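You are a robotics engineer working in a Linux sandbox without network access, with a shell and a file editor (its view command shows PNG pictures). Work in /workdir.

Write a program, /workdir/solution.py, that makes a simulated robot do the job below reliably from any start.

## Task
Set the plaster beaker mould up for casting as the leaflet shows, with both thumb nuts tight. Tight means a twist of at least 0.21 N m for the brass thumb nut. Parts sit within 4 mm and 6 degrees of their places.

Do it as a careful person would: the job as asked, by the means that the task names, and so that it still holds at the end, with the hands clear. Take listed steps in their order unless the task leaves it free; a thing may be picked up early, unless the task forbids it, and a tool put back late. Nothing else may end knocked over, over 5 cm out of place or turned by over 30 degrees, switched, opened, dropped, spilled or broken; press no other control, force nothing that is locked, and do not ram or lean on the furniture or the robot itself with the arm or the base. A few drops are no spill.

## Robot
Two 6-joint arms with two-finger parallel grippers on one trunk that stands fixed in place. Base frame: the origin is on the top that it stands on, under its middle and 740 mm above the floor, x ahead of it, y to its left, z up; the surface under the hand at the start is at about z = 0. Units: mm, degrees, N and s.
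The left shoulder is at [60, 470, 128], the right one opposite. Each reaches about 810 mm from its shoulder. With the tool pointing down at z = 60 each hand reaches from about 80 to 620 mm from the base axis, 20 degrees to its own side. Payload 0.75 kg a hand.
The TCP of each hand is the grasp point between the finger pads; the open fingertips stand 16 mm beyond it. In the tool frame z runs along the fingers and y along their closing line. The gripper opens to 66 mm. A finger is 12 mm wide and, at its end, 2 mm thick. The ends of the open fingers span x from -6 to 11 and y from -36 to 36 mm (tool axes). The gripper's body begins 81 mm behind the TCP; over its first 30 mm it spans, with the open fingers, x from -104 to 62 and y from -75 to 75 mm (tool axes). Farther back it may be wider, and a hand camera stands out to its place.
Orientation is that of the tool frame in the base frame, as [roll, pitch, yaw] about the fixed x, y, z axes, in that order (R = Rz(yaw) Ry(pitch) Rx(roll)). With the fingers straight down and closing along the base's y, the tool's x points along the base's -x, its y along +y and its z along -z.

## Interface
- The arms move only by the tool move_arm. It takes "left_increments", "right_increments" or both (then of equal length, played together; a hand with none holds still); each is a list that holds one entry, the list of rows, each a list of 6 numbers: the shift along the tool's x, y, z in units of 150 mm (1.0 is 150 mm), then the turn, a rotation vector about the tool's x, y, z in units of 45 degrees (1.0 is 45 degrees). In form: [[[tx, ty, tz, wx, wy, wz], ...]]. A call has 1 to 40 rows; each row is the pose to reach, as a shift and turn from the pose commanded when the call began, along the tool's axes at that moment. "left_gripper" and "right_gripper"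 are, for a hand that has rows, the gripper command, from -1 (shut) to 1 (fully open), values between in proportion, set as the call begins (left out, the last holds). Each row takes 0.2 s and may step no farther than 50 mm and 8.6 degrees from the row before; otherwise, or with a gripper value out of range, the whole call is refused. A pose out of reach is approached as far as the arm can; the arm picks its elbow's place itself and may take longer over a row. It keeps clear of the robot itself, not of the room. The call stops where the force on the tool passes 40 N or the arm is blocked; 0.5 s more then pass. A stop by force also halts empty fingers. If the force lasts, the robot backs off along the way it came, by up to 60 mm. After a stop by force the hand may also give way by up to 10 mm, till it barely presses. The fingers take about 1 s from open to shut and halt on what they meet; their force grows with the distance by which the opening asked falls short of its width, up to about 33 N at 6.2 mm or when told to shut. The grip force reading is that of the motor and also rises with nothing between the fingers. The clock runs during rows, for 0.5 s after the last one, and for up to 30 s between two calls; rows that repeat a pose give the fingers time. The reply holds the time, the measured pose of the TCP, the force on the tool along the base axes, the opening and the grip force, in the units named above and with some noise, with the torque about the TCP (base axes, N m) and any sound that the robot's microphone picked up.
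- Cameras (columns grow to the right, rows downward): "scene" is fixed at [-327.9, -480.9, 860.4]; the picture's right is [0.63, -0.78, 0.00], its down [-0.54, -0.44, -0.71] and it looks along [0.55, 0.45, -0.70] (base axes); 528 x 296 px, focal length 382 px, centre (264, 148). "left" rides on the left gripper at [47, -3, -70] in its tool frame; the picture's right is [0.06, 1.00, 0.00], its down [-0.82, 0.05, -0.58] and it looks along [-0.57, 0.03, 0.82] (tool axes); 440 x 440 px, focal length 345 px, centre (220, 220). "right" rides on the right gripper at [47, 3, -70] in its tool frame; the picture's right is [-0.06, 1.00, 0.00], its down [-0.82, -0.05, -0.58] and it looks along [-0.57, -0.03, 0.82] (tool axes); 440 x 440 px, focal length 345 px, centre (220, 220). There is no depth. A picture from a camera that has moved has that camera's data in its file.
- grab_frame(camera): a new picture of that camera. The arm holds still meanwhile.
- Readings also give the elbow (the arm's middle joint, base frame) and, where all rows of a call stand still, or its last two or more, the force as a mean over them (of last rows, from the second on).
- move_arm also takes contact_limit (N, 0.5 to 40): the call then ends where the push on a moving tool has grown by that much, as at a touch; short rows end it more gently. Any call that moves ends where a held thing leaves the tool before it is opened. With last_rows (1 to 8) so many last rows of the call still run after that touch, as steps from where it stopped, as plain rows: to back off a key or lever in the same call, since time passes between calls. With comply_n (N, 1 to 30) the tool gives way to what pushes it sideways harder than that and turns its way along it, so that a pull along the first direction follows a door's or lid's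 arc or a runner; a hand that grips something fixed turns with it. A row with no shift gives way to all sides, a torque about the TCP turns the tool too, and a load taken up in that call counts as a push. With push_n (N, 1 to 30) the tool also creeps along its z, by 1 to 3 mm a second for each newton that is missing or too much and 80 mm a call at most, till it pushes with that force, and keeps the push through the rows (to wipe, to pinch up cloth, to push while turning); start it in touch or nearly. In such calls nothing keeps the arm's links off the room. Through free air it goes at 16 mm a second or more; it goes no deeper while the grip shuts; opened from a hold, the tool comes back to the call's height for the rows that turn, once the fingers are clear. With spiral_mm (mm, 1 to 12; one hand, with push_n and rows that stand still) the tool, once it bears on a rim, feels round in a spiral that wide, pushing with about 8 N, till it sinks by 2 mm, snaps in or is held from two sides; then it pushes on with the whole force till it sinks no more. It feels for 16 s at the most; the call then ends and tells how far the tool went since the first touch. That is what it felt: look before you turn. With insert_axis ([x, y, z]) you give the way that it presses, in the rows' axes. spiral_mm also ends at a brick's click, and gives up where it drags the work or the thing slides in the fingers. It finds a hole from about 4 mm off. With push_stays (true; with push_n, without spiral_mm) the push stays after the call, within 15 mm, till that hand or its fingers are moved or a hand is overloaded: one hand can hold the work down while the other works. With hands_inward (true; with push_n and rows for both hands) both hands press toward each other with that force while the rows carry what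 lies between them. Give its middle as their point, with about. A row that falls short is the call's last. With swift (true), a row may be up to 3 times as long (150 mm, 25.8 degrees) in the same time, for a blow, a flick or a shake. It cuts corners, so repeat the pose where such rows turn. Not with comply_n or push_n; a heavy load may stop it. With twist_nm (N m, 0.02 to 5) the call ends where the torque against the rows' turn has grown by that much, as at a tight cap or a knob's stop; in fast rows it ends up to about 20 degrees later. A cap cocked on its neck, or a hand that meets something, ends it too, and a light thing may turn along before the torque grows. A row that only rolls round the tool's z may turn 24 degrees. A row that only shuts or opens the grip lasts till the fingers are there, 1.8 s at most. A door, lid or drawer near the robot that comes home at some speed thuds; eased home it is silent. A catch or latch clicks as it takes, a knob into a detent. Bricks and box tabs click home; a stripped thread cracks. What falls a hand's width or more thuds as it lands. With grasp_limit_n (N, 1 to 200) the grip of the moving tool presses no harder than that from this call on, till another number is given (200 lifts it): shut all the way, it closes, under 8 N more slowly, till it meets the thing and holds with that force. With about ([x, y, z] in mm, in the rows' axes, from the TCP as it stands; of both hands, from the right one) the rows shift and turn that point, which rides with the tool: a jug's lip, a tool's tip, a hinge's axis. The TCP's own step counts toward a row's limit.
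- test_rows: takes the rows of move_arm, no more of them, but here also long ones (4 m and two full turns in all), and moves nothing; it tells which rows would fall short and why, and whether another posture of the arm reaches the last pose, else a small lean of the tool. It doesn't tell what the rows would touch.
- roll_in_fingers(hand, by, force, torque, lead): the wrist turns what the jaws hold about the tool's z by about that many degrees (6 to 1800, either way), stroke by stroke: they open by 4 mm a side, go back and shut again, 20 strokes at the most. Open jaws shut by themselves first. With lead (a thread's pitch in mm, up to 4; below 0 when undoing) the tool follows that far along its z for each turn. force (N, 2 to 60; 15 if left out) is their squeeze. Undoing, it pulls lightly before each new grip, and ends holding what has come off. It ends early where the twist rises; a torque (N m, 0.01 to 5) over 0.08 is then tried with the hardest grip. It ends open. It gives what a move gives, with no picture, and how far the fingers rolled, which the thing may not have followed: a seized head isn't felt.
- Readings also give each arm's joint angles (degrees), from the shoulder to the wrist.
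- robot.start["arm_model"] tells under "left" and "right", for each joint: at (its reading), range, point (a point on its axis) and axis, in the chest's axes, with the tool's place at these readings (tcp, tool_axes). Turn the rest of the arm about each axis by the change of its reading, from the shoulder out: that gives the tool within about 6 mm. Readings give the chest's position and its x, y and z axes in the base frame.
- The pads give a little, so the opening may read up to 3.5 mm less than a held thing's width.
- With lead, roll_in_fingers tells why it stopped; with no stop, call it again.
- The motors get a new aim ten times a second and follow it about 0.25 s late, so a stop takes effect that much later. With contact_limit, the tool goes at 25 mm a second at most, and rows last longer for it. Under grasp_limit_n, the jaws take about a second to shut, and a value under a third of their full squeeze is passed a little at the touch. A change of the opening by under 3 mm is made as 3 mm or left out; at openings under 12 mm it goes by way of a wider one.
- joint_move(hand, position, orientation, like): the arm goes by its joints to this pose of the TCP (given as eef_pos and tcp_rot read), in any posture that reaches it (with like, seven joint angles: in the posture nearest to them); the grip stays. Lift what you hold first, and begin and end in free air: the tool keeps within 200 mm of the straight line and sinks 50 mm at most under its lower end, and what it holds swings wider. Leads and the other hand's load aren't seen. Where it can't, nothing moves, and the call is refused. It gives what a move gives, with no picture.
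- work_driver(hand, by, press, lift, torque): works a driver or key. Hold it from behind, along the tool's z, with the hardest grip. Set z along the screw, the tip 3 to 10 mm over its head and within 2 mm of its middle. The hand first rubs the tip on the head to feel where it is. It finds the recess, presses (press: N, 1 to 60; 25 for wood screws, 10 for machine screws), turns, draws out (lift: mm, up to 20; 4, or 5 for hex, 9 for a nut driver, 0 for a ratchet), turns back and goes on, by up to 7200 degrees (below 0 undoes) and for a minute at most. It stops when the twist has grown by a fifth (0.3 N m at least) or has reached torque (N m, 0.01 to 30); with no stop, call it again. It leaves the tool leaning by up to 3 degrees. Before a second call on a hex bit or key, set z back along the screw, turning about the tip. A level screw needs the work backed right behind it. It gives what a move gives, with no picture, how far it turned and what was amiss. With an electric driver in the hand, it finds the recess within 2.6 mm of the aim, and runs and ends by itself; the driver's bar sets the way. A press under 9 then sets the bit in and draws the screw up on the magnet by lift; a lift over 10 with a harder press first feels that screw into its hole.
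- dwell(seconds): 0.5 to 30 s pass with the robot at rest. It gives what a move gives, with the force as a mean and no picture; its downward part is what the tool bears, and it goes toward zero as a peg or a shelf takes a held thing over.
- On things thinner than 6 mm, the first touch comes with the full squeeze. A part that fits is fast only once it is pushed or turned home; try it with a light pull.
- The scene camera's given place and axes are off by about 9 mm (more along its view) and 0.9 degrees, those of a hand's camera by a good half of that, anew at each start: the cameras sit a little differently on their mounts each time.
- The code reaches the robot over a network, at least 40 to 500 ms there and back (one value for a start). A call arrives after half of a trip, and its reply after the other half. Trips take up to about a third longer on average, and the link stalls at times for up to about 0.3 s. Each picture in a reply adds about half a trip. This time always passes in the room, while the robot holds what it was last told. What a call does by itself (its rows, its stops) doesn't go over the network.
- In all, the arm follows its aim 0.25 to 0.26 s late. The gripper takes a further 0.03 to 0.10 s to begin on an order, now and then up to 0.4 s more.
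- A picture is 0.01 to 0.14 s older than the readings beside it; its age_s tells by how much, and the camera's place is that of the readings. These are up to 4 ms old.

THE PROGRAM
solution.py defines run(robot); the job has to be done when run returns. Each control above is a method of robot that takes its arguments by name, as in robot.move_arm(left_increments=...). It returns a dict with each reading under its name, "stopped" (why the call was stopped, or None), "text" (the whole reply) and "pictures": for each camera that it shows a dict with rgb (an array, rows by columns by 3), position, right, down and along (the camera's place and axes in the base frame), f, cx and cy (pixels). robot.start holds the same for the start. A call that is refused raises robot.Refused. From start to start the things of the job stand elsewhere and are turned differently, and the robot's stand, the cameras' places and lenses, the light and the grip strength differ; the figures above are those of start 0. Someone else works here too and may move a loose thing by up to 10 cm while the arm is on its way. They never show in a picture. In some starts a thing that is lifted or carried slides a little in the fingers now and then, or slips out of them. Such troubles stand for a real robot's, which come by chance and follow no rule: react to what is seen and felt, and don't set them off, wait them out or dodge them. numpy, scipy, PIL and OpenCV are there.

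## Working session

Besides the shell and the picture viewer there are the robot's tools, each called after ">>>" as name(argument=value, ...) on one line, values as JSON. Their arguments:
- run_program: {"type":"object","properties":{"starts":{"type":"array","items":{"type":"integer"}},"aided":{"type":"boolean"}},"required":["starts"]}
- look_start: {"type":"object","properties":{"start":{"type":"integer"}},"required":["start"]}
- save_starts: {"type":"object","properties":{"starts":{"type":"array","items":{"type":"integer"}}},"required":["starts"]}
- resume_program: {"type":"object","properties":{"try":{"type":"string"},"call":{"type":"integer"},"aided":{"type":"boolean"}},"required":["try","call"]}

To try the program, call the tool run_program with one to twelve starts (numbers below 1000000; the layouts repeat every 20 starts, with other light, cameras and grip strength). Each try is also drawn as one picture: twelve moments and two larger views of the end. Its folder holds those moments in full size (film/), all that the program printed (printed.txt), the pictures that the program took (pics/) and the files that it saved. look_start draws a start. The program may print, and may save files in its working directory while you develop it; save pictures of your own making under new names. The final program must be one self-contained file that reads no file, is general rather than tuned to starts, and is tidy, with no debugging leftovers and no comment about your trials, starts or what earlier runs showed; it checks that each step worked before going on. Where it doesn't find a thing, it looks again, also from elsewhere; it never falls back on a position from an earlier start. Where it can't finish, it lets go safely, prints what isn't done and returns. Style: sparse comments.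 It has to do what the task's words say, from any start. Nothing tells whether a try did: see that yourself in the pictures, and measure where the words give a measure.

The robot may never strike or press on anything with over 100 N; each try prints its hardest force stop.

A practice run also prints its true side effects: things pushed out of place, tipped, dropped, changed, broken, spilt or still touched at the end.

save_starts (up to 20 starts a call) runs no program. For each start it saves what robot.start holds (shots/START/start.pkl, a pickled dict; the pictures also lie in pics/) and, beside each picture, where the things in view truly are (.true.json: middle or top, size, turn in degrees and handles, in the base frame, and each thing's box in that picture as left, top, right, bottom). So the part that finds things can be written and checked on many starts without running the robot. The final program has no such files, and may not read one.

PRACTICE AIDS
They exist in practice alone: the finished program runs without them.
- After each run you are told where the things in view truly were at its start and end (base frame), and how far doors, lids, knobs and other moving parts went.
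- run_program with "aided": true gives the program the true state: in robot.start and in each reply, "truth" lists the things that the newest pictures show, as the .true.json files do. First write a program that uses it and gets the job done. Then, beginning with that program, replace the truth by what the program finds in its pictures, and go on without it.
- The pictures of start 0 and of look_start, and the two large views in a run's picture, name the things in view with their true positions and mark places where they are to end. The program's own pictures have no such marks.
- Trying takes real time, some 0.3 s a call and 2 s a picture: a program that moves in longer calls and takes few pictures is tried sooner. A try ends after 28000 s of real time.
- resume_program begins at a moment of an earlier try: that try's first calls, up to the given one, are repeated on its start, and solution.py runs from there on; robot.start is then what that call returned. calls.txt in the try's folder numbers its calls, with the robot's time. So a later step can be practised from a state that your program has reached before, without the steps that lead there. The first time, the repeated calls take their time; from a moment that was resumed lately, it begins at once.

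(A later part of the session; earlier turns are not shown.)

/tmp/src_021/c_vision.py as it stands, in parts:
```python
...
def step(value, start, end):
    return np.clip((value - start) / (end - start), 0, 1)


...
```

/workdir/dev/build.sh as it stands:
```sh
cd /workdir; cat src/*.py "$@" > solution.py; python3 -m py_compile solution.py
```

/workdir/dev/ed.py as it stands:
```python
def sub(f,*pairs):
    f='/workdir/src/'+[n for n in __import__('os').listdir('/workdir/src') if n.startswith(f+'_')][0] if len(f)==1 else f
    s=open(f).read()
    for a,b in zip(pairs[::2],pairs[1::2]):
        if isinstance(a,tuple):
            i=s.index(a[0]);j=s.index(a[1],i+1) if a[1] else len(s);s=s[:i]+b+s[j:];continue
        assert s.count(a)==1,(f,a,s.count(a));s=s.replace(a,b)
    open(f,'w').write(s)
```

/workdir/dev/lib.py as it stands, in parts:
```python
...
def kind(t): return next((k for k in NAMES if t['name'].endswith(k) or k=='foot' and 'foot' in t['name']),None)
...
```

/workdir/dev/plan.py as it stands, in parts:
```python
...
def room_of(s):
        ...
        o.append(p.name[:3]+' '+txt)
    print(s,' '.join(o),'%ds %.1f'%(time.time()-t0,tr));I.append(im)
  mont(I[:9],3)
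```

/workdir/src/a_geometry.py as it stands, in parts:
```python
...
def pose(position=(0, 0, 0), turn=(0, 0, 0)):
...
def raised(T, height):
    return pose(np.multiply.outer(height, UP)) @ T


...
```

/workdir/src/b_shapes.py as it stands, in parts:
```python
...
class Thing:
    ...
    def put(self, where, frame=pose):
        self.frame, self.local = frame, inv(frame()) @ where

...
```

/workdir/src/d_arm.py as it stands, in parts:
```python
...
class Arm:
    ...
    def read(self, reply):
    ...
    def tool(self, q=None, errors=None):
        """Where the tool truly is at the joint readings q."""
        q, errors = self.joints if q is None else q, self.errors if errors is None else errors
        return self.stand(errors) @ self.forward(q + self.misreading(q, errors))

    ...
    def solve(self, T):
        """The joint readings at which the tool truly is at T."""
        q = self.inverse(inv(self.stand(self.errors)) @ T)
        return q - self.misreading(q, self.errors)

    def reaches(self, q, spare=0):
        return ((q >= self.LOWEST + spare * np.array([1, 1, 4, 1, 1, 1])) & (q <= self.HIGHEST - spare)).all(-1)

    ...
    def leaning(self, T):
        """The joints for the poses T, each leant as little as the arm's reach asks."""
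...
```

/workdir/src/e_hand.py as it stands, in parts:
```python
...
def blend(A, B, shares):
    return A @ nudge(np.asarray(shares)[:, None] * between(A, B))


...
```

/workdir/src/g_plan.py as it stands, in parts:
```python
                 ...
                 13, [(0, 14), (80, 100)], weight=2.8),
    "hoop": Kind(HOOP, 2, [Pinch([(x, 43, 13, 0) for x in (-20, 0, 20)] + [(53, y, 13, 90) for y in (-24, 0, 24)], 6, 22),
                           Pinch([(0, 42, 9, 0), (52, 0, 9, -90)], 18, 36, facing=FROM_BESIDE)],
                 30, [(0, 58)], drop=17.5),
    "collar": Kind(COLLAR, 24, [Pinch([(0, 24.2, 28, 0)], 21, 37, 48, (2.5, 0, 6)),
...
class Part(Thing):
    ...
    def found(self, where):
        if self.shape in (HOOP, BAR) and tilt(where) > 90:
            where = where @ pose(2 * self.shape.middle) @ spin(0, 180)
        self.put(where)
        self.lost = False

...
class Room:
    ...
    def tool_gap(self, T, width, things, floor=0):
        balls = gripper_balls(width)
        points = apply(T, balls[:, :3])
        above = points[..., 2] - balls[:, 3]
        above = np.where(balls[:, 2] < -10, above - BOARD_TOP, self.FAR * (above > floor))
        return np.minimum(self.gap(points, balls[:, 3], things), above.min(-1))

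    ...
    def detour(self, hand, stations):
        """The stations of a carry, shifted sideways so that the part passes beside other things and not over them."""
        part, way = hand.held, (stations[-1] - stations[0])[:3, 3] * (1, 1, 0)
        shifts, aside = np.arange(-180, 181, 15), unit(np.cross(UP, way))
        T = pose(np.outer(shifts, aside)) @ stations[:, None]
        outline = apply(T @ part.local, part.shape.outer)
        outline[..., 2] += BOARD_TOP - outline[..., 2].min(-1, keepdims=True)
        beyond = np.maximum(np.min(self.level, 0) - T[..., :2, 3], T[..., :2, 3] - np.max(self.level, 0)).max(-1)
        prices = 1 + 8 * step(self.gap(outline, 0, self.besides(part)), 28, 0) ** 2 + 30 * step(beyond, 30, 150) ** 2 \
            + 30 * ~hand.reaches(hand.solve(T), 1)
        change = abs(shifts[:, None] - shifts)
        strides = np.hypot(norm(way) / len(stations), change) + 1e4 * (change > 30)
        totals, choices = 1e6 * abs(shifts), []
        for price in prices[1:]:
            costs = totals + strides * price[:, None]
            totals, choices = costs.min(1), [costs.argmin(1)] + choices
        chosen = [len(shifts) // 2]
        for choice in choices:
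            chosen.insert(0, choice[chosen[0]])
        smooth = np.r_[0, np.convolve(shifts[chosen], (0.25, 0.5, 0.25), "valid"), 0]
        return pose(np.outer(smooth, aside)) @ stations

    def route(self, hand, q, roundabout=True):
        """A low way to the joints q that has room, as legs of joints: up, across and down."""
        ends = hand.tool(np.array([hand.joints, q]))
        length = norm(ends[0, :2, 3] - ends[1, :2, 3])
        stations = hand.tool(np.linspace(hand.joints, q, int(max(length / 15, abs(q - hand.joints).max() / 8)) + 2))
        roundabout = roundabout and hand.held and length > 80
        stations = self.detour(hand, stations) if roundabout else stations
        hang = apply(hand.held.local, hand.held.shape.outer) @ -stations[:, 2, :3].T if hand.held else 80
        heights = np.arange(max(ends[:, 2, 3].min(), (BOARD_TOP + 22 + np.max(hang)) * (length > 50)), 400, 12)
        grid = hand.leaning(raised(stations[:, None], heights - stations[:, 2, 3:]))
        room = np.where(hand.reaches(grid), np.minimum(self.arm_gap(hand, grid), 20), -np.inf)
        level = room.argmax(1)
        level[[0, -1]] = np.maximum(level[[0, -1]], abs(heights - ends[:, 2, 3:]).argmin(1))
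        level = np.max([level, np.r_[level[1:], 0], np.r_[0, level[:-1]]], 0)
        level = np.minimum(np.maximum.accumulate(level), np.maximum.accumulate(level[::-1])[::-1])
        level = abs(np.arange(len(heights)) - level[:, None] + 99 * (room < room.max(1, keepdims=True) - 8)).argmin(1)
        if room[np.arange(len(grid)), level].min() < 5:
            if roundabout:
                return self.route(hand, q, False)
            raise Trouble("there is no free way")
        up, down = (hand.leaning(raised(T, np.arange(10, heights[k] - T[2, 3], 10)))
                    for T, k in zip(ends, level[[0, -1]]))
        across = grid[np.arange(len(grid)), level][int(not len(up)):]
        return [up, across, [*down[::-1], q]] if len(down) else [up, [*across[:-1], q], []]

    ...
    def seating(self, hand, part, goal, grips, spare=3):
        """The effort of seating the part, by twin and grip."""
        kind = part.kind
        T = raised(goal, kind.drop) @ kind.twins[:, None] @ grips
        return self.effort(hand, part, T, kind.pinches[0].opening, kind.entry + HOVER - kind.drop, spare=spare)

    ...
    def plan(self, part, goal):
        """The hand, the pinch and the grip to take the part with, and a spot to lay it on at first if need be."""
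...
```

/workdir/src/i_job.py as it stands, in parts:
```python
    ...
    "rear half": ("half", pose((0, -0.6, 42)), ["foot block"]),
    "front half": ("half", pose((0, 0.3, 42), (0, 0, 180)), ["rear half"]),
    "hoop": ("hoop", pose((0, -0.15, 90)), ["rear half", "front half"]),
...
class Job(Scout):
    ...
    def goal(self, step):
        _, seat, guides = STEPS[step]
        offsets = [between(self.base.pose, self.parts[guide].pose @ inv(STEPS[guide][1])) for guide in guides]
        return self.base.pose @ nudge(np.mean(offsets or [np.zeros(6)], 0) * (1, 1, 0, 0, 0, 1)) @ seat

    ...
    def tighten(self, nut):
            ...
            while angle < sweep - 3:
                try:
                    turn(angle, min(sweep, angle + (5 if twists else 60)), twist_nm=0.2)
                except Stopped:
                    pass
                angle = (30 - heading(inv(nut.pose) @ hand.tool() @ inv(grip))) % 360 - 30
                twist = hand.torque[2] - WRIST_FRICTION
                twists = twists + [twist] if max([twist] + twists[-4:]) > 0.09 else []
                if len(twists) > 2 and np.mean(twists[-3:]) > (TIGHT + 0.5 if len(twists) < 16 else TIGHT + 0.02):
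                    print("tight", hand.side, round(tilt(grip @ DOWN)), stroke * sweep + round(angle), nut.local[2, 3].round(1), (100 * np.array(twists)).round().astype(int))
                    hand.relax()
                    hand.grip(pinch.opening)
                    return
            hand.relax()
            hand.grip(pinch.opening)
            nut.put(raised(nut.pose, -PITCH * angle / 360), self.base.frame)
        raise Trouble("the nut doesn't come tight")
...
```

```bash
cd /workdir; sed -n 10,32p /tmp/src_021/g_plan.py; python3 - <<'EOF'
exec(open('dev/ed.py').read())
sub('g','[(x, 43, 13, 0) for x in (-20, 0, 20)] + [(53, y, 13, 90) for y in (-24, 0, 24)]','[(x, 43, 15, 0) for x in (-20, 0, 20)] + [(53, y, 15, 90) for y in (-24, 0, 24)]','drop=17.5','drop=18.5')
EOF
sed -i "s/(time.time()-t0,tr))/(time.time()-t0,tr),flush=True)/" dev/plan.py; timeout 560 python3 dev/plan.py
```

```text
    seat from which it is guided by its neighbours.
    """

    def __init__(self, shape, symmetry, pinches, width, opening, entry, weight=0.5, squeeze=200, pad=(2.7, 0, 11)):
        self.shape, self.entry, self.weight = shape, entry, weight
        self.width, self.opening, self.squeeze = width, opening, squeeze
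        self.twins = spin(2, np.arange(symmetry) * 360 / symmetry)
        self.turns = np.arange(0, 360 / symmetry, 5) if symmetry <= 2 else np.zeros(1)
        options = list(product(pinches, range(-36, 37, 6)))
        self.grips = np.array([pose(at) @ spin(2, turn) @ DOWN @ spin(1, lean) @ inv(pose(pad))
                               for (*at, turn), lean in options])
        self.costs = np.array([(lean / 12) ** 2 + (point(spin(2, -turn), at)[0] / 20) ** 2
                               for (*at, turn), lean in options])


KINDS = {
    "foot block": Kind(FOOT, 2, [(0, 0, 27.5, turn) for turn in range(0, 180, 10)], 49, 66, 8, 3.0),
    "half": Kind(HALF, 1, [(0, 32.2, 61, turn) for turn in (0, 180)], 14, 34, 13, 2.8),
    "hoop": Kind(HOOP, 2, [(x, 43.1, 15, turn) for x in (-20, 0, 20) for turn in (0, 180)]
                 + [(53.1, y, 15, turn) for y in (-24, 0, 24) for turn in (90, 270)], 6, 22, 27),
    "collar": Kind(COLLAR, 24, [(0, 24.7, 23, turn) for turn in (0, 180)], 20, 36, 10, 1.4),
    "bar": Kind(BAR, 2, [(x, 0, 7.5, 0) for x in range(-45, 46, 15)], 44, 60, 33),
    "nut": Kind(NUT, 24, [(0, 0, 11.5, 0)], 29, 44, 18, pad=(0, 0, 9)),
0 foo L0 hal L6 hal L0BAD hoo R0 col L0 bar R12 nut R0/r0:180 nut R36/l0:180 fun R18 30s 0.2
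1 foo L0 hal L6 hal L0 hoo R0 col L0 bar R6BAD nut R0/r0:180 nut R24/l12:120 fun R12 10s 0.4
2 foo L0 hal L0 hal L0 hoo R18 col L0 bar R30 nut L12/l0:180 nut R18/l0:180 fun L30 17s 0.2
3 foo L6 hal L0(0)R18 hal L6 hoo R0 col L12 bar R6 nut R0/r0:180 nut R24/r30:90 fun R6 9s 0.3
4 foo L0 hal L6 hal L6 hoo R6 col L0 bar R36 nut R36/l24:90 nut R12/l0:180 fun R30 11s 0.2
5 foo L0 hal L6 hal L0 hoo R0(0)L0 col L0 bar L18BAD nut L6/l0:180 nut R0(0)L0/l0:180 fun R0(0)L0 55s 0.2
6 foo L0 hal L6 hal L0 hoo R0 col L0 bar R12 nut R0/r0:180 nut R36/l0:180 fun R18 29s 0.2
7 foo L0 hal L6 hal L0 hoo R12 col L0 bar R0(0)L6 nut R18/l0:180 nut R36/l24:90 fun R30 12s 0.2
8 foo L0 hal L6 hal L0 hoo R6 col L0 bar R18 nut L12/r0:180 nut R42/l0:180 fun R24 8s 0.3
9 foo L0 hal L6 hal L0 hoo R18 col R24 bar R30 nut L18/r24:120 nut R0(0)L0/l0:180 fun R36 54s 0.2
10 foo L0 hal L6 hal L0 hoo R18 col L0 bar R24 nut L30/l0:180 nut R12/l12:120 fun L30 14s 0.2
11 foo L0 hal L6 hal L0 hoo R0 col L0 bar R12(0)L30 nut R18/r24:120 nut R12/l0:180 fun R24 16s 0.4
12 foo L0 hal L6 hal L0BAD hoo R0 col L0 bar R0 nut L0/l0:180 nut R0/r0:180 fun R6 9s 0.2
13 foo L0 hal L6 hal L6 hoo R0 col L0 bar R12 nut R18/l24:90 nut R0/l0:180 fun R12 10s 0.3
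14 foo L12 hal L24 hal L12 hoo R0 col L12 bar R12 nut R6/r0:180 nut R30/l6:180 fun R12 7s 0.2
15 foo L0 hal L6 hal L0 hoo R0(0)L0 col L24 bar R0(0)L0 nut L36/l0:180 nut R0(0)L6/l6:120 fun R0(0)L0 80s 0.2
16 foo L0 hal L6 hal L0 hoo R0 col L0 bar R24 nut L24/l0:180 nut R6/l0:180 fun R18 10s 0.2
17 foo L0 hal L6 hal L0 hoo R0 col L0 bar R18BAD nut L24/r0:180 nut R42/l0:180 fun R24 29s 0.2
18 foo L0 hal L6 hal  hoo R0 col L0 bar R12 nut L24/r0:180 nut R36/l0:180 fun L12 31s 0.4
19 foo L0 hal L6 hal L0BAD hoo R0 col L0 bar L30 nut R12/r24:120 nut R12/l0:180 fun R12 13s 0.2
```

View /workdir/v/a.png

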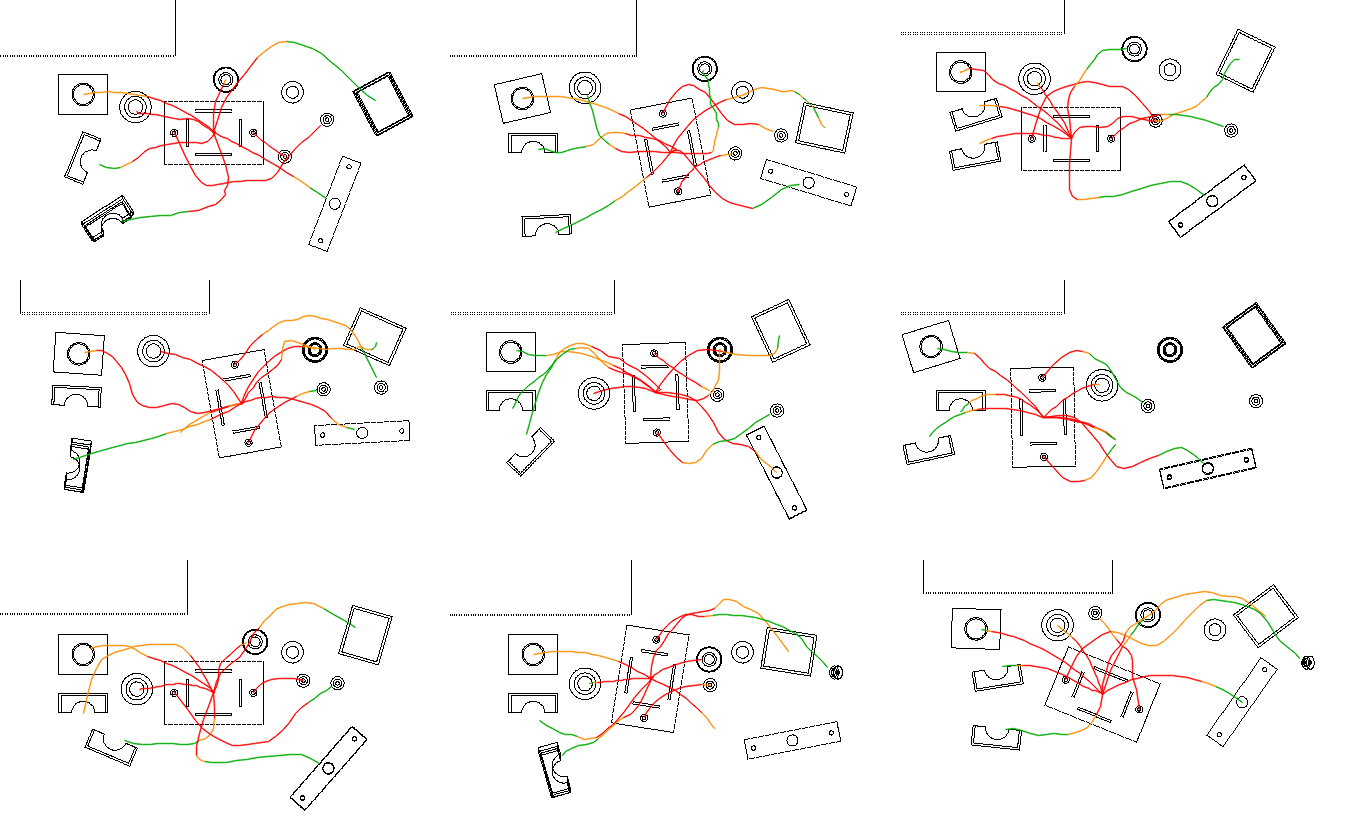

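```bash
cd /workdir; cat > /tmp/p1.py <<'EOF'
__name__='x'
exec(open('/workdir/dev/plan.py').read())
for s,w in ((0,'front half'),(1,'bar'),(5,'bar')):
  R=room_of(s)
  for st,p in R.parts.items():
    g=R.goal(st)
    if st==w:
        h,pi,G,spot=R.plan(p,g)
        h.joints=h.solve(raised(p.pose@G,26));h.held=p;h.width=pi.width;p.put(raised(p.pose,26),h.tool)
        c=R.seating(h,p,g,G)[:,0];legs=R.route(h,h.leaning(raised(g@p.kind.twins[c.argmin()]@G,p.kind.entry+22)))
        Q=np.vstack([l for l in legs if len(l)]);print(s,h.reaches(Q,-3).all(),abs(np.diff(Q,axis=0)).max(0));print(Q[:,5].round());break
    p.found(g)
EOF
timeout 200 python3 /tmp/p1.py
```

```text
0 True [ 4.34  5.95 57.99  1.27 48.95  8.59]
[ -31.  -39.  -48.  -56.  -64.  -73.  -80.  -88.  -92. -100. -107. -115. -121. -129. -136. -141. -145. -149. -152. -152. -152. -152. -152. -152. -152. -152. -152.]
1 True [ 5.01  4.84 63.24  0.83 57.39  7.65]
[ -22.  -25.  -27.  -28.  -29.  -33.  -40.  -46.  -52.  -58.  -65.  -73.  -80.  -86.  -93. -100. -107. -113. -119. -123.]
5 True [ 2.64 15.41 52.93  2.31 36.16 12.27]
[-10. -13. -16. -18. -22. -26. -31. -36. -29. -32. -35. -37. -38. -37. -49. -50. -51. -52. -52. -53. -56. -58. -61. -63.]
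```

```bash
cd /workdir; sed -i 's/print(Q\[:,5\].round())/print(h.tool(Q)[:,2,3].round(),tilt(h.tool(Q)@DOWN).round(),R.arm_gap(h,Q).round(),sep="\\n")/' /tmp/p1.py; timeout 200 python3 /tmp/p1.py
```

```text
0 True [ 4.34  5.95 57.99  1.27 48.95  8.59]
[114. 114. 114. 114. 114. 114. 114. 114. 366. 390. 390. 389. 389. 234. 234. 234. 234. 234. 234. 231. 221. 211. 201. 191. 181. 171. 161.]
[ 9.  8.  8.  7.  7.  6.  6.  6.  6. 13. 13. 15. 15.  3.  2.  2.  1.  1.  0.  0.  0.  0.  0.  0.  0.  0.  0.]
[40. 40. 40. 40. 40. 40. 40. 40. 31. 26. 18. 19. 28. 33. 33. 40. 40. 38. 24. 23. 17.  7. -3. -3. -3. -3. -3.]
1 True [ 5.01  4.84 63.24  0.83 57.39  7.65]
[ 56.  56.  56.  56.  56.  56. 392. 392. 392. 392. 392. 392. 392. 236. 236. 236. 236. 236. 236. 230.]
[ 6.  5.  5.  5.  5.  4.  6.  9. 10. 11. 11. 15. 15.  4.  5.  5.  5.  5.  6.  6.]
[36. 31. 40. 26. 25. 34. 29. 22. 13.  7.  9. 17. 24. 27. 28. 29. 27. 27. 26. 20.]
5 True [ 2.64 15.41 52.93  2.31 36.16 12.27]
[ 60.  60.  60.  60.  60.  60.  60.  60. 393. 394. 394. 383. 383. 384. 240. 240. 240. 240. 240. 240. 240. 240. 240. 231.]
[23. 23. 23. 22. 22. 22. 22. 21. 36. 33. 30. 25. 22. 20. 20. 19. 19. 19. 19. 19. 18. 18. 18. 18.]
[28. 35. 40. 40. 40. 40. 40. 34. 23. 20. 13. 10. 18. 34. 40. 40. 40. 40. 40. 37. 31. 29. 29. 20.]
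```

```bash
cd /workdir; python3 - <<'EOF'
exec(open('dev/ed.py').read())
sub('g','''            + 30 * ~hand.reaches(hand.solve(T), 1)
''','''            + 30 * ~hand.reaches(hand.solve(T), 1) + 30 * step(self.tool_gap(raised(T, 60), hand.width, []), 35, 15)
''','level = room.argmax(1)','level = (room - 0.05 * heights).argmax(1)',
'''(room < room.max(1, keepdims=True) - 8)).argmin(1)''','''(room < room.max(1, keepdims=True) - 10)).argmin(1)''',
'''        across = grid[np.arange(len(grid)), level][int(not len(up)):]
''','''        T = hand.tool(grid[np.arange(len(grid)), level])
        T[0], T[-1] = T[0] if len(up) else ends[0], T[-1] if len(down) else ends[1]
        across = hand.solve(np.concatenate([blend(A, B, [0, 0.33, 0.67]) for A, B in zip(T, T[1:])] + [T[-1:]]))
''','''[up, across, [*down[::-1], q]] if len(down) else [up, [*across[:-1], q], []]''','''up, across, [*down[::-1], q] if len(down) else []''')
sub('i','TIGHT + 0.5 if','TIGHT + 0.25 if')
EOF
timeout 200 python3 /tmp/p1.py | cut -c1-200 | grep -A1 True; sh dev/build.sh dev/tail.py
```

```text
0 True [0.93 1.53 7.03 0.2  5.51 2.92]
[107. 109. 112. 114. 114. 114. 114. 114. 114. 114. 114. 114. 114. 114. 114. 114. 114. 114. 114. 114. 114. 114. 114. 114. 114. 114. 114. 114. 114. 114. 114. 114. 114. 114. 114. 114. 114. 118. 122.
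--
1 True [1.21 1.11 5.34 0.09 5.41 2.61]
[ 56.  56.  56.  56.  56.  56.  56.  56.  56.  56.  56.  56.  56.  60.  65.  68.  72.  77.  80. 108. 137. 164. 168. 173. 176. 176. 176. 176. 176. 176. 176. 180. 185. 188. 200. 213. 224. 228. 233.
--
5 True [0.57 1.64 1.44 0.38 2.58 1.14]
[ 52.  55.  57.  60.  60.  60.  60.  60.  60.  60.  60.  60.  60.  60.  60.  60.  60.  60.  60.  60.  60.  60.  60.  60.  60.  64.  68.  72.  72.  72.  72.  72.  72.  72.  72.  72.  72.  72.  72.
```

>>> run_program(starts=[0,1,4,8], aided=true)

```text
start 0: the program ran to its end; ended at 3001 s after 1451 calls; force stops 0; side effects: mould base is still touched; picture: runs/024_start0/film.png
truly, at the start (base frame, mm): mould clamp base middle [325.0, 25.0, 101.0], turned -90.0 degrees; plaster foot block middle [410.0, 315.0, 29.0], turned -90.0 degrees; plaster mould half middle [269.0, 316.0, 50.0], turned -22.0 degrees; plaster mould half middle [133.0, 261.0, 45.0], turned -57.0 degrees; mould hoop middle [389.0, -351.0, 20.0], turned 28.0 degrees; plaster pouring collar middle [382.0, 199.0, 28.0], turned -144.0 degrees; wooden clamp bar middle [167.0, -244.0, 18.0], turned -21.0 degrees; slip funnel middle [443.0, -2.0, 39.0], turned -104.0 degrees; brass thumb nut middle [272.0, -133.0, 21.0], turned -13.0 degrees; brass thumb nut middle [354.0, -227.0, 21.0], turned -152.0 degrees; mould board middle [325.0, 25.0, 6.0], turned -90.0 degrees; wooden funnel ring middle [415.0, -150.0, 24.0], turned -90.0 degrees; mould leaflet middle [591.0, 320.0, 133.0], turned -90.0 degrees
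truly, at the end (base frame, mm): mould clamp base middle [342.0, 11.0, 101.0], turned -99.0 degrees; plaster foot block middle [343.0, 12.0, 50.0], turned -99.0 degrees; plaster mould half middle [365.0, 9.0, 91.0], turned -100.0 degrees; plaster mould half middle [322.0, 16.0, 91.0], turned 80.0 degrees; mould hoop middle [344.0, 13.0, 112.0], turned 80.0 degrees; plaster pouring collar middle [344.0, 14.0, 137.0], turned -133.0 degrees; wooden clamp bar middle [342.0, 11.0, 159.0], turned 81.0 degrees; slip funnel middle [443.0, -2.0, 39.0], turned -104.0 degrees; brass thumb nut middle [356.0, 98.0, 174.0], turned -18.0 degrees; brass thumb nut middle [329.0, -76.0, 174.0], turned -165.0 degrees; mould board middle [325.0, 24.0, 6.0], turned -90.0 degrees; wooden funnel ring middle [415.0, -150.0, 24.0], turned -90.0 degrees; mould leaflet middle [591.0, 320.0, 133.0], turned -90.0 degrees
.91 [ 0.6 22.4] [-0.4 -0.1 20.2  0.2]; saw 278 0.97 [ 1.7 23. ] [ 0.1 -1.1 14.9 -0. ]; saw 281 0.89 [ 2.5 24.2] [-0.4 -0.9 15.3 -0.1]; saw 291 0.97 [ 2.6 22.8] [-0.7 -0.7 14.7 -0.1]; saw 293 0.87 [ 1.8 21.9] [-0.1 -0.6 14.7 -0.1]; saw 304 0.96 [ 2.4 19.5] [ 1.5  0.5 13.7 -0.3]; saw 306 0.89 [ 2.7 20.6] [ 1.   0.6 14.  -0.6]; saw 322 0.98 [ 2.3 14.1] [ 0.   2.2  7.4 -0.2]; saw 324 0.91 [ 1.9 15.2] [ 0.3  1.   7.6 -0. ]; saw 335 0.95 [ 2.8 16.1] [0.5 0.1 7.8 0.1]; saw 337 0.95 [ 2.3 15. ] [ 0.3  0.   8.  -0. ]; saw 349 0.94 [ 2.  14.3] [ 0.4  0.5  7.5 -0.1]; saw 352 0.96 [ 1.6 14.9] [ 0.   0.9  7.6 -0.2]; saw 371 0.94 [1.5 5.6] [ 1.1 -1.   3.5 -0. ]; saw 373 0.89 [1.3 6.9] [ 0.4 -1.   3.3 -0.2]; saw 386 0.79 [0.6 2.3] [ 0.3 -0.   1.5  0.2]; DONE hoop 386
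l l0  low 411 [0.8 2.5] 2.2; saw 416 0.92 [1.5 1.2] [-1.  -1.   1.2 -0.1]; DONE collar 416
r l11  low 450 [ 1.2 -2.4] -2.7; saw 455 0.97 [ 1.4 -2.5] [ 1.  -0.9 -2.9 -0. ]; DONE bar 455
r l0  low 477 [0.3 2. ] 1.9; saw 482 0.86 [0.3 2.1] [-0.1 -0.1  1.9  0. ];tight right 0 2167.0 154.8 [37 50 52]
 DONE first nut 600
l l29  low 627 [1.2 2.3] 2.2; saw 632 0.88 [0.9 0.9] [ 0.8  0.4  0.2 -0. ]; ! 782 the grip missed the nut; found 820 [357.  97. 175.] 0;l l0  ! 831  in row 5 (left hand): the held thing left the too; found 844 [357.  97. 175.] 0;l l0  ! 856  in row 5 (left hand): the held thing left the too; found 896 [357.  98. 175.] 0;l l0  ! 907  in row 5 (left hand): the held thing left the too; found 947 [357.  98. 175.] 0;l l0  ! 958  in row 5 (left hand): the held thing left the too; found 998 [357.  97. 175.] 0;l l0  ! 1009  in row 5 (left hand): the held thing left the too; found 1049 [357.  98. 175.] 0;l l0  ! 1060  in row 5 (left hand): the held thing left the too; found 1100 [357.  98. 175.] 0;l l0  ! 1111  in row 5 (left hand): the held thing left the too; found 1151 [357.  98. 175.] 0;l l0  ! 1162  in row 5 (left hand): the held thing left the too; found 1202 [357.  98. 175.] 0;l l0  ! 1213  in row 5 (left hand): the held thing left the too; found 1253 [357.  98. 175.] 0;l l0  ! 1264  in row 5 (left hand): the held thing left the too; found 1304 [357.  98. 175.] 0;l l0  ! 1315  in row 5 (left hand): the held thing left the too; ! 1353 out of reach; found 1392 [357.  98. 175.] 0;l l0  ! 1403  in row 5 (left hand): the held thing left the too; found 1443 [357.  98. 175.] 0;l l0  ! 1452  in row 6 (left hand): the held thing left the too;work:1666 <run_path>.Trouble: the second nut can't be brought home

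start 1: the program ran to its end; ended at 1350 s after 721 calls; force stops 0; side effects: none; picture: runs/024_start1/film.png
truly, at the start (base frame, mm): mould clamp base middle [281.0, 10.0, 101.0], turned -169.0 degrees; plaster foot block middle [401.0, 339.0, 29.0], turned 103.0 degrees; plaster mould half middle [302.0, 315.0, 50.0], turned -90.0 degrees; plaster mould half middle [119.0, 285.0, 38.0], turned -87.0 degrees; mould hoop middle [336.0, -332.0, 21.0], turned -102.0 degrees; plaster pouring collar middle [425.0, 200.0, 28.0], turned -90.0 degrees; wooden clamp bar middle [214.0, -297.0, 18.0], turned 73.0 degrees; slip funnel middle [467.0, -66.0, 39.0], turned 74.0 degrees; brass thumb nut middle [279.0, -134.0, 21.0], turned 135.0 degrees; brass thumb nut middle [319.0, -236.0, 21.0], turned -103.0 degrees; mould board middle [325.0, 25.0, 6.0], turned -90.0 degrees; wooden funnel ring middle [415.0, -150.0, 24.0], turned -90.0 degrees; mould leaflet middle [590.0, 295.0, 133.0], turned -90.0 degrees
truly, at the end (base frame, mm): mould clamp base middle [278.0, 31.0, 101.0], turned -178.0 degrees; plaster foot block middle [278.0, 30.0, 50.0], turned 2.0 degrees; plaster mould half middle [280.0, 7.0, 91.0], turned -177.0 degrees; plaster mould half middle [277.0, 52.0, 91.0], turned 3.0 degrees; mould hoop middle [278.0, 29.0, 112.0], turned -177.0 degrees; wooden clamp bar middle [277.0, 30.0, 159.0], turned -178.0 degrees; slip funnel middle [467.0, -66.0, 39.0], turned 74.0 degrees; brass thumb nut middle [190.0, 28.0, 174.0], turned -91.0 degrees; mould board middle [325.0, 25.0, 6.0], turned -90.0 degrees
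l l0  low 71 [5.1 7.3] 4.8; low 87 [0.6 2.6] 1.6; saw 92 0.82 [1.1 1.5] [-0.8 -0.3  1.   0.2]; DONE foot block 92
l l6  ! 95 the half isn't where it was; found 105 [227. 298.  51.] 0;l l6  low 128 [2.7 1.2] 1.1; saw 133 0.78 [ 1.8 -0. ] [-0.4  0.3 -0.2  0.9]; DONE rear half 133
l l0  low 158 [1.2 1.4] 1.0; saw 164 0.86 [ 1.2 -0.7] [-0.1  1.1 -1.5 -0.1]; DONE front half 164
r l0  low 190 [ 2.5 19.3] 17.8; saw 195 0.74 [11.2 22.9] [-5.6  1.6 10.2 -0.1]; saw 197 0.98 [ 9.9 30.1] [-2.8  0.2 15.2 -1. ];r l0  low 223 [ 1.3 21.2] 20.2; saw 229 0.95 [ 2.  24.7] [-0.4  0.  20.2  0.8]; saw 232 0.93 [ 1.4 23.9] [ 0.2 -0.3 20.2  0.5]; saw 249 0.97 [ 2.8 23.5] [ 0.2  2.3 14.1  0. ]; saw 251 0.85 [ 1.9 23.8] [ 0.9  1.  14.5  0. ]; saw 270 0.88 [3.7 5.1] [ 1.4 -3.2  1.6 -0. ]; saw 273 0.93 [ 1.9 16. ] [-0.  -1.6 10.6  0. ]; saw 290 0.95 [1.7 8.8] [-0.4  1.4  4.7  0.2]; saw 292 0.78 [1.3 9.4] [ 0.4  0.6  5.3 -0.2]; saw 307 0.75 [1.7 6.3] [ 0.3 -1.5  3.2  0.1]; saw 310 0.75 [1.1 6.6] [-0.  -1.   3.5 -0.1]; saw 324 0.79 [1.1 1.9] [-0.2  0.9  1.  -0.1]; DONE hoop 324
l l0  low 343 [1.4 2.3] 1.8; saw 349 0.84 [1.2 0.1] [-1.   0.7 -0.2 -0.3]; DONE collar 349
r l6  low 384 [ 2.  -2.3] -2.8; saw 389 0.94 [ 1.4 -3.4] [ 1.   0.6 -3.9 -0.1]; DONE bar 389
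r l0  low 414 [0.5 1.8] 1.6; saw 419 0.87 [0.8 2.1] [ 0.2  0.4  1.8 -0. ]; ! 565 the grip missed the nut; found 604 [191.  24. 174.] 0;l l0  ! 615  in row 6 (left hand): the held thing left the too; found 650 [191.  24. 174.] 0;l l0  ! 661  in row 5 (left hand): the held thing left the too; found 700 [37. 65. 15.] 90; ! 700 no grip takes the nut to its place; ! 702 there is no free way; ! 704 there is no free way; ! 706 there is no free way; ! 708 there is no free way; ! 710 there is no free way; ! 712 there is no free way; ! 714 there is no free way; ! 716 there is no free way; ! 718 there is no free way; ! 720 there is no free way; ! 722 there is no free way;work:1666 <run_path>.Trouble: the first nut can't be brought home

start 4: the program did not end by itself; ended at 367 s after 199 calls; force stops 0; side effects: mould hoop is still touched; picture: runs/024_start4/film.png
truly, at the start (base frame, mm): mould clamp base middle [369.0, 43.0, 101.0], turned 2.0 degrees; plaster foot block middle [460.0, 365.0, 29.0], turned -90.0 degrees; plaster mould half middle [352.0, 365.0, 50.0], turned -90.0 degrees; plaster mould half middle [238.0, 321.0, 50.0], turned 136.0 degrees; mould hoop middle [507.0, -235.0, 21.0], turned 25.0 degrees; plaster pouring collar middle [368.0, 180.0, 28.0], turned -150.0 degrees; wooden clamp bar middle [192.0, -226.0, 16.0], turned 27.0 degrees; slip funnel middle [465.0, -100.0, 43.0], turned -90.0 degrees; brass thumb nut middle [365.0, -94.0, 21.0], turned 76.0 degrees; brass thumb nut middle [330.0, -227.0, 21.0], turned -10.0 degrees; mould board middle [375.0, 75.0, 6.0], turned -90.0 degrees; wooden funnel ring middle [465.0, -100.0, 24.0], turned -90.0 degrees; mould leaflet middle [640.0, 345.0, 133.0], turned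 -90.0 degrees
truly, at the end (base frame, mm): mould clamp base middle [369.0, 43.0, 101.0], turned 2.0 degrees; plaster foot block middle [369.0, 43.0, 50.0], turned -178.0 degrees; plaster mould half middle [368.0, 65.0, 91.0], turned 2.0 degrees; plaster mould half middle [370.0, 21.0, 91.0], turned -178.0 degrees; mould hoop middle [366.0, 45.0, 157.0], turned -177.0 degrees; plaster pouring collar middle [368.0, 180.0, 28.0], turned -150.0 degrees; wooden clamp bar middle [192.0, -226.0, 16.0], turned 27.0 degrees; slip funnel middle [465.0, -100.0, 43.0], turned -90.0 degrees; brass thumb nut middle [365.0, -94.0, 21.0], turned 76.0 degrees; brass thumb nut middle [330.0, -227.0, 21.0], turned -10.0 degrees; mould board middle [375.0, 75.0, 6.0], turned -90.0 degrees; wooden funnel ring middle [465.0, -100.0, 24.0], turned -90.0 degrees; mould leaflet middle [640.0, 345.0, 133.0], turned -90.0 degrees
l l0  low 71 [0.6 1.3] 0.8; saw 76 0.73 [1.2 1.3] [ 1.1 -0.1  0.8 -0. ]; DONE foot block 76
l l6  low 101 [1.7 0.9] 0.5; saw 106 0.85 [1.6 1.2] [-0.3  1.2  0.   0.4]; DONE rear half 106
l l11  low 132 [1.2 1.7] 0.6; saw 138 0.93 [2.3 0.5] [ 1.5  1.3  0.1 -0.2]; DONE front half 138
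r l6  low 164 [ 2.9 26.1] 19.6; low 180 [ 3.4 25.4] 21.5; low 197 [ 2.6 24.9] 21.6; ! 200 the hoop doesn't go home;

start 8: the program ran to its end; ended at 2381 s after 1147 calls; force stops 0; side effects: mould base is still touched; picture: runs/024_start8/film.png
truly, at the start (base frame, mm): mould clamp base middle [321.0, 50.0, 101.0], turned -112.0 degrees; plaster foot block middle [467.0, 331.0, 29.0], turned 88.0 degrees; plaster mould half middle [358.0, 283.0, 50.0], turned 99.0 degrees; plaster mould half middle [225.0, 286.0, 50.0], turned 84.0 degrees; mould hoop middle [495.0, -313.0, 21.0], turned 127.0 degrees; plaster pouring collar middle [475.0, 150.0, 28.0], turned -90.0 degrees; wooden clamp bar middle [304.0, -260.0, 18.0], turned -35.0 degrees; slip funnel middle [498.0, -51.0, 39.0], turned 76.0 degrees; brass thumb nut middle [502.0, 66.0, 21.0], turned -118.0 degrees; brass thumb nut middle [392.0, -405.0, 13.0], turned 57.0 degrees; mould board middle [375.0, -25.0, 6.0], turned -90.0 degrees; wooden funnel ring middle [465.0, -200.0, 24.0], turned -90.0 degrees; mould leaflet middle [641.0, 237.0, 133.0], turned -90.0 degrees
truly, at the end (base frame, mm): mould clamp base middle [341.0, 51.0, 101.0], turned -123.0 degrees; plaster foot block middle [341.0, 51.0, 50.0], turned 58.0 degrees; plaster mould half middle [359.0, 40.0, 91.0], turned -123.0 degrees; mould hoop middle [340.0, 52.0, 113.0], turned -123.0 degrees; plaster pouring collar middle [339.0, 53.0, 137.0], turned -128.0 degrees; wooden clamp bar middle [341.0, 50.0, 159.0], turned -123.0 degrees; brass thumb nut middle [293.0, -23.0, 174.0], turned -155.0 degrees; brass thumb nut middle [389.0, 125.0, 174.0], turned 103.0 degrees; mould board middle [375.0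, -25.0, 6.0], turned -90.0 degrees; mould leaflet middle [641.0, 237.0, 133.0], turned -90.0 degrees; wooden funnel ring middle [465.0, -200.0, 24.0], turned -90.0 degrees; orange t-shirt middle [359.0, 521.0, 35.0], its own corners (two of the hem, then the upper outer ends) [[279.0, 526.0, 2.0], [356.0, 545.0, 2.0], [376.0, 421.0, 1.0], [299.0, 593.0, 3.0]], the middle of its top edge [452.0, 469.0, 2.0], 18% lying open
0.3 21.3  0.8]; saw 211 0.82 [ 2.2 24.8] [-1.3  0.3 20.9  0.8]; saw 222 0.97 [ 2.2 22.5] [-1.3  0.5 20.4  0.8]; saw 224 0.85 [ 2. 23.] [-1.1  0.3 20.6  0.9]; saw 234 0.95 [ 2.3 22.4] [-1.1  0.6 20.5  0.9]; saw 236 0.90 [ 1.7 23. ] [-0.8  0.1 20.8  0.9]; saw 254 0.96 [ 3.7 24.1] [-0.2  0.  14.3  0.8]; saw 256 0.96 [ 3.6 24.8] [-0.4 -0.  14.8  0.4]; saw 276 0.94 [ 2.3 12.6] [-1.9  1.   6.2  0.1]; saw 278 0.86 [ 1.4 13.5] [-0.4  0.7  6.3 -0.1]; saw 295 0.77 [0.7 4. ] [ 0.2 -0.6  1.7  0.1]; saw 297 0.83 [0.9 5.8] [ 0.6 -0.4  2.4 -0.1]; saw 309 0.80 [0.6 2. ] [ 0.5 -0.2  0.5 -0.1]; DONE hoop 309
l l0  low 334 [ 1.5 -0.1] -0.4; saw 339 0.80 [1.  0.3] [-0.9 -0.5  0.1  0.1]; DONE collar 339
r l18  low 374 [ 1.  -2.6] -2.7; saw 379 0.94 [ 1.3 -2.1] [ 1.2 -0.  -2.6  0.2]; DONE bar 379
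l l11  low 402 [0.6 0.9] 0.7; saw 407 0.89 [0.6 1. ] [ 0.4  0.1  0.8 -0. ];tight right 0 2227.0 154.0 [15 24 36 38 31 25 31 21 12 32 22 45 43 45 44 18]
 DONE first nut 539
r l42  low 567 [ 3.3 19.6] 19.1; low 581 [ 2.7 19.5] 19.0; low 596 [ 4.3 18.2] 15.2; ! 599 the nut doesn't go home; found 620 [ 317. -160.   22.] 0;r l42  low 644 [ 1.8 20. ] 18.8; low 659 [4.1 2.6] 2.6; saw 664 0.77 [3. 2.] [-2.8 -1.   1.9  0. ]; ! 798 the grip missed the nut; found 809 [387. 129. 174.] 0;l l0  ! 819  in row 6 (left hand): the held thing left the too; found 832 [387. 129. 174.] 0;l l0  ! 843  in row 4 (left hand): the held thing left the too; found 856 [387. 129. 174.] 0;l l0  ! 865  in row 6 (left hand): the held thing left the too; found 878 [387. 128. 174.] 0;l l0  ! 887  in row 5 (left hand): the held thing left the too; found 900 [387. 129. 174.] 0;l l0  ! 909  in row 6 (left hand): the held thing left the too; found 922 [387. 128. 174.] 0;l l0  ! 931  in row 6 (left hand): the held thing left the too; found 944 [387. 128. 174.] 0;l l0  ! 955  in row 5 (left hand): the held thing left the too; found 989 [387. 129. 174.] 0;l l0  ! 998  in row 6 (left hand): the held thing left the too; found 1039 [387. 129. 174.] 0;l l0  ! 1048  in row 6 (left hand): the held thing left the too; found 1061 [344. 203.  15.] 63;l l29  ! 1063 the nut isn't where it was; found 1095 [387. 129. 174.] 0;l l0  ! 1104  in row 6 (left hand): the held thing left the too; found 1117 [387. 129. 174.] 0;l l0  ! 1126  in row 6 (left hand): the held thing left the too; found 1139 [387. 129. 174.] 0;l l0  ! 1148  in row 6 (left hand): the held thing left the too;work:1666 <run_path>.Trouble: the second nut can't be brought home
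```

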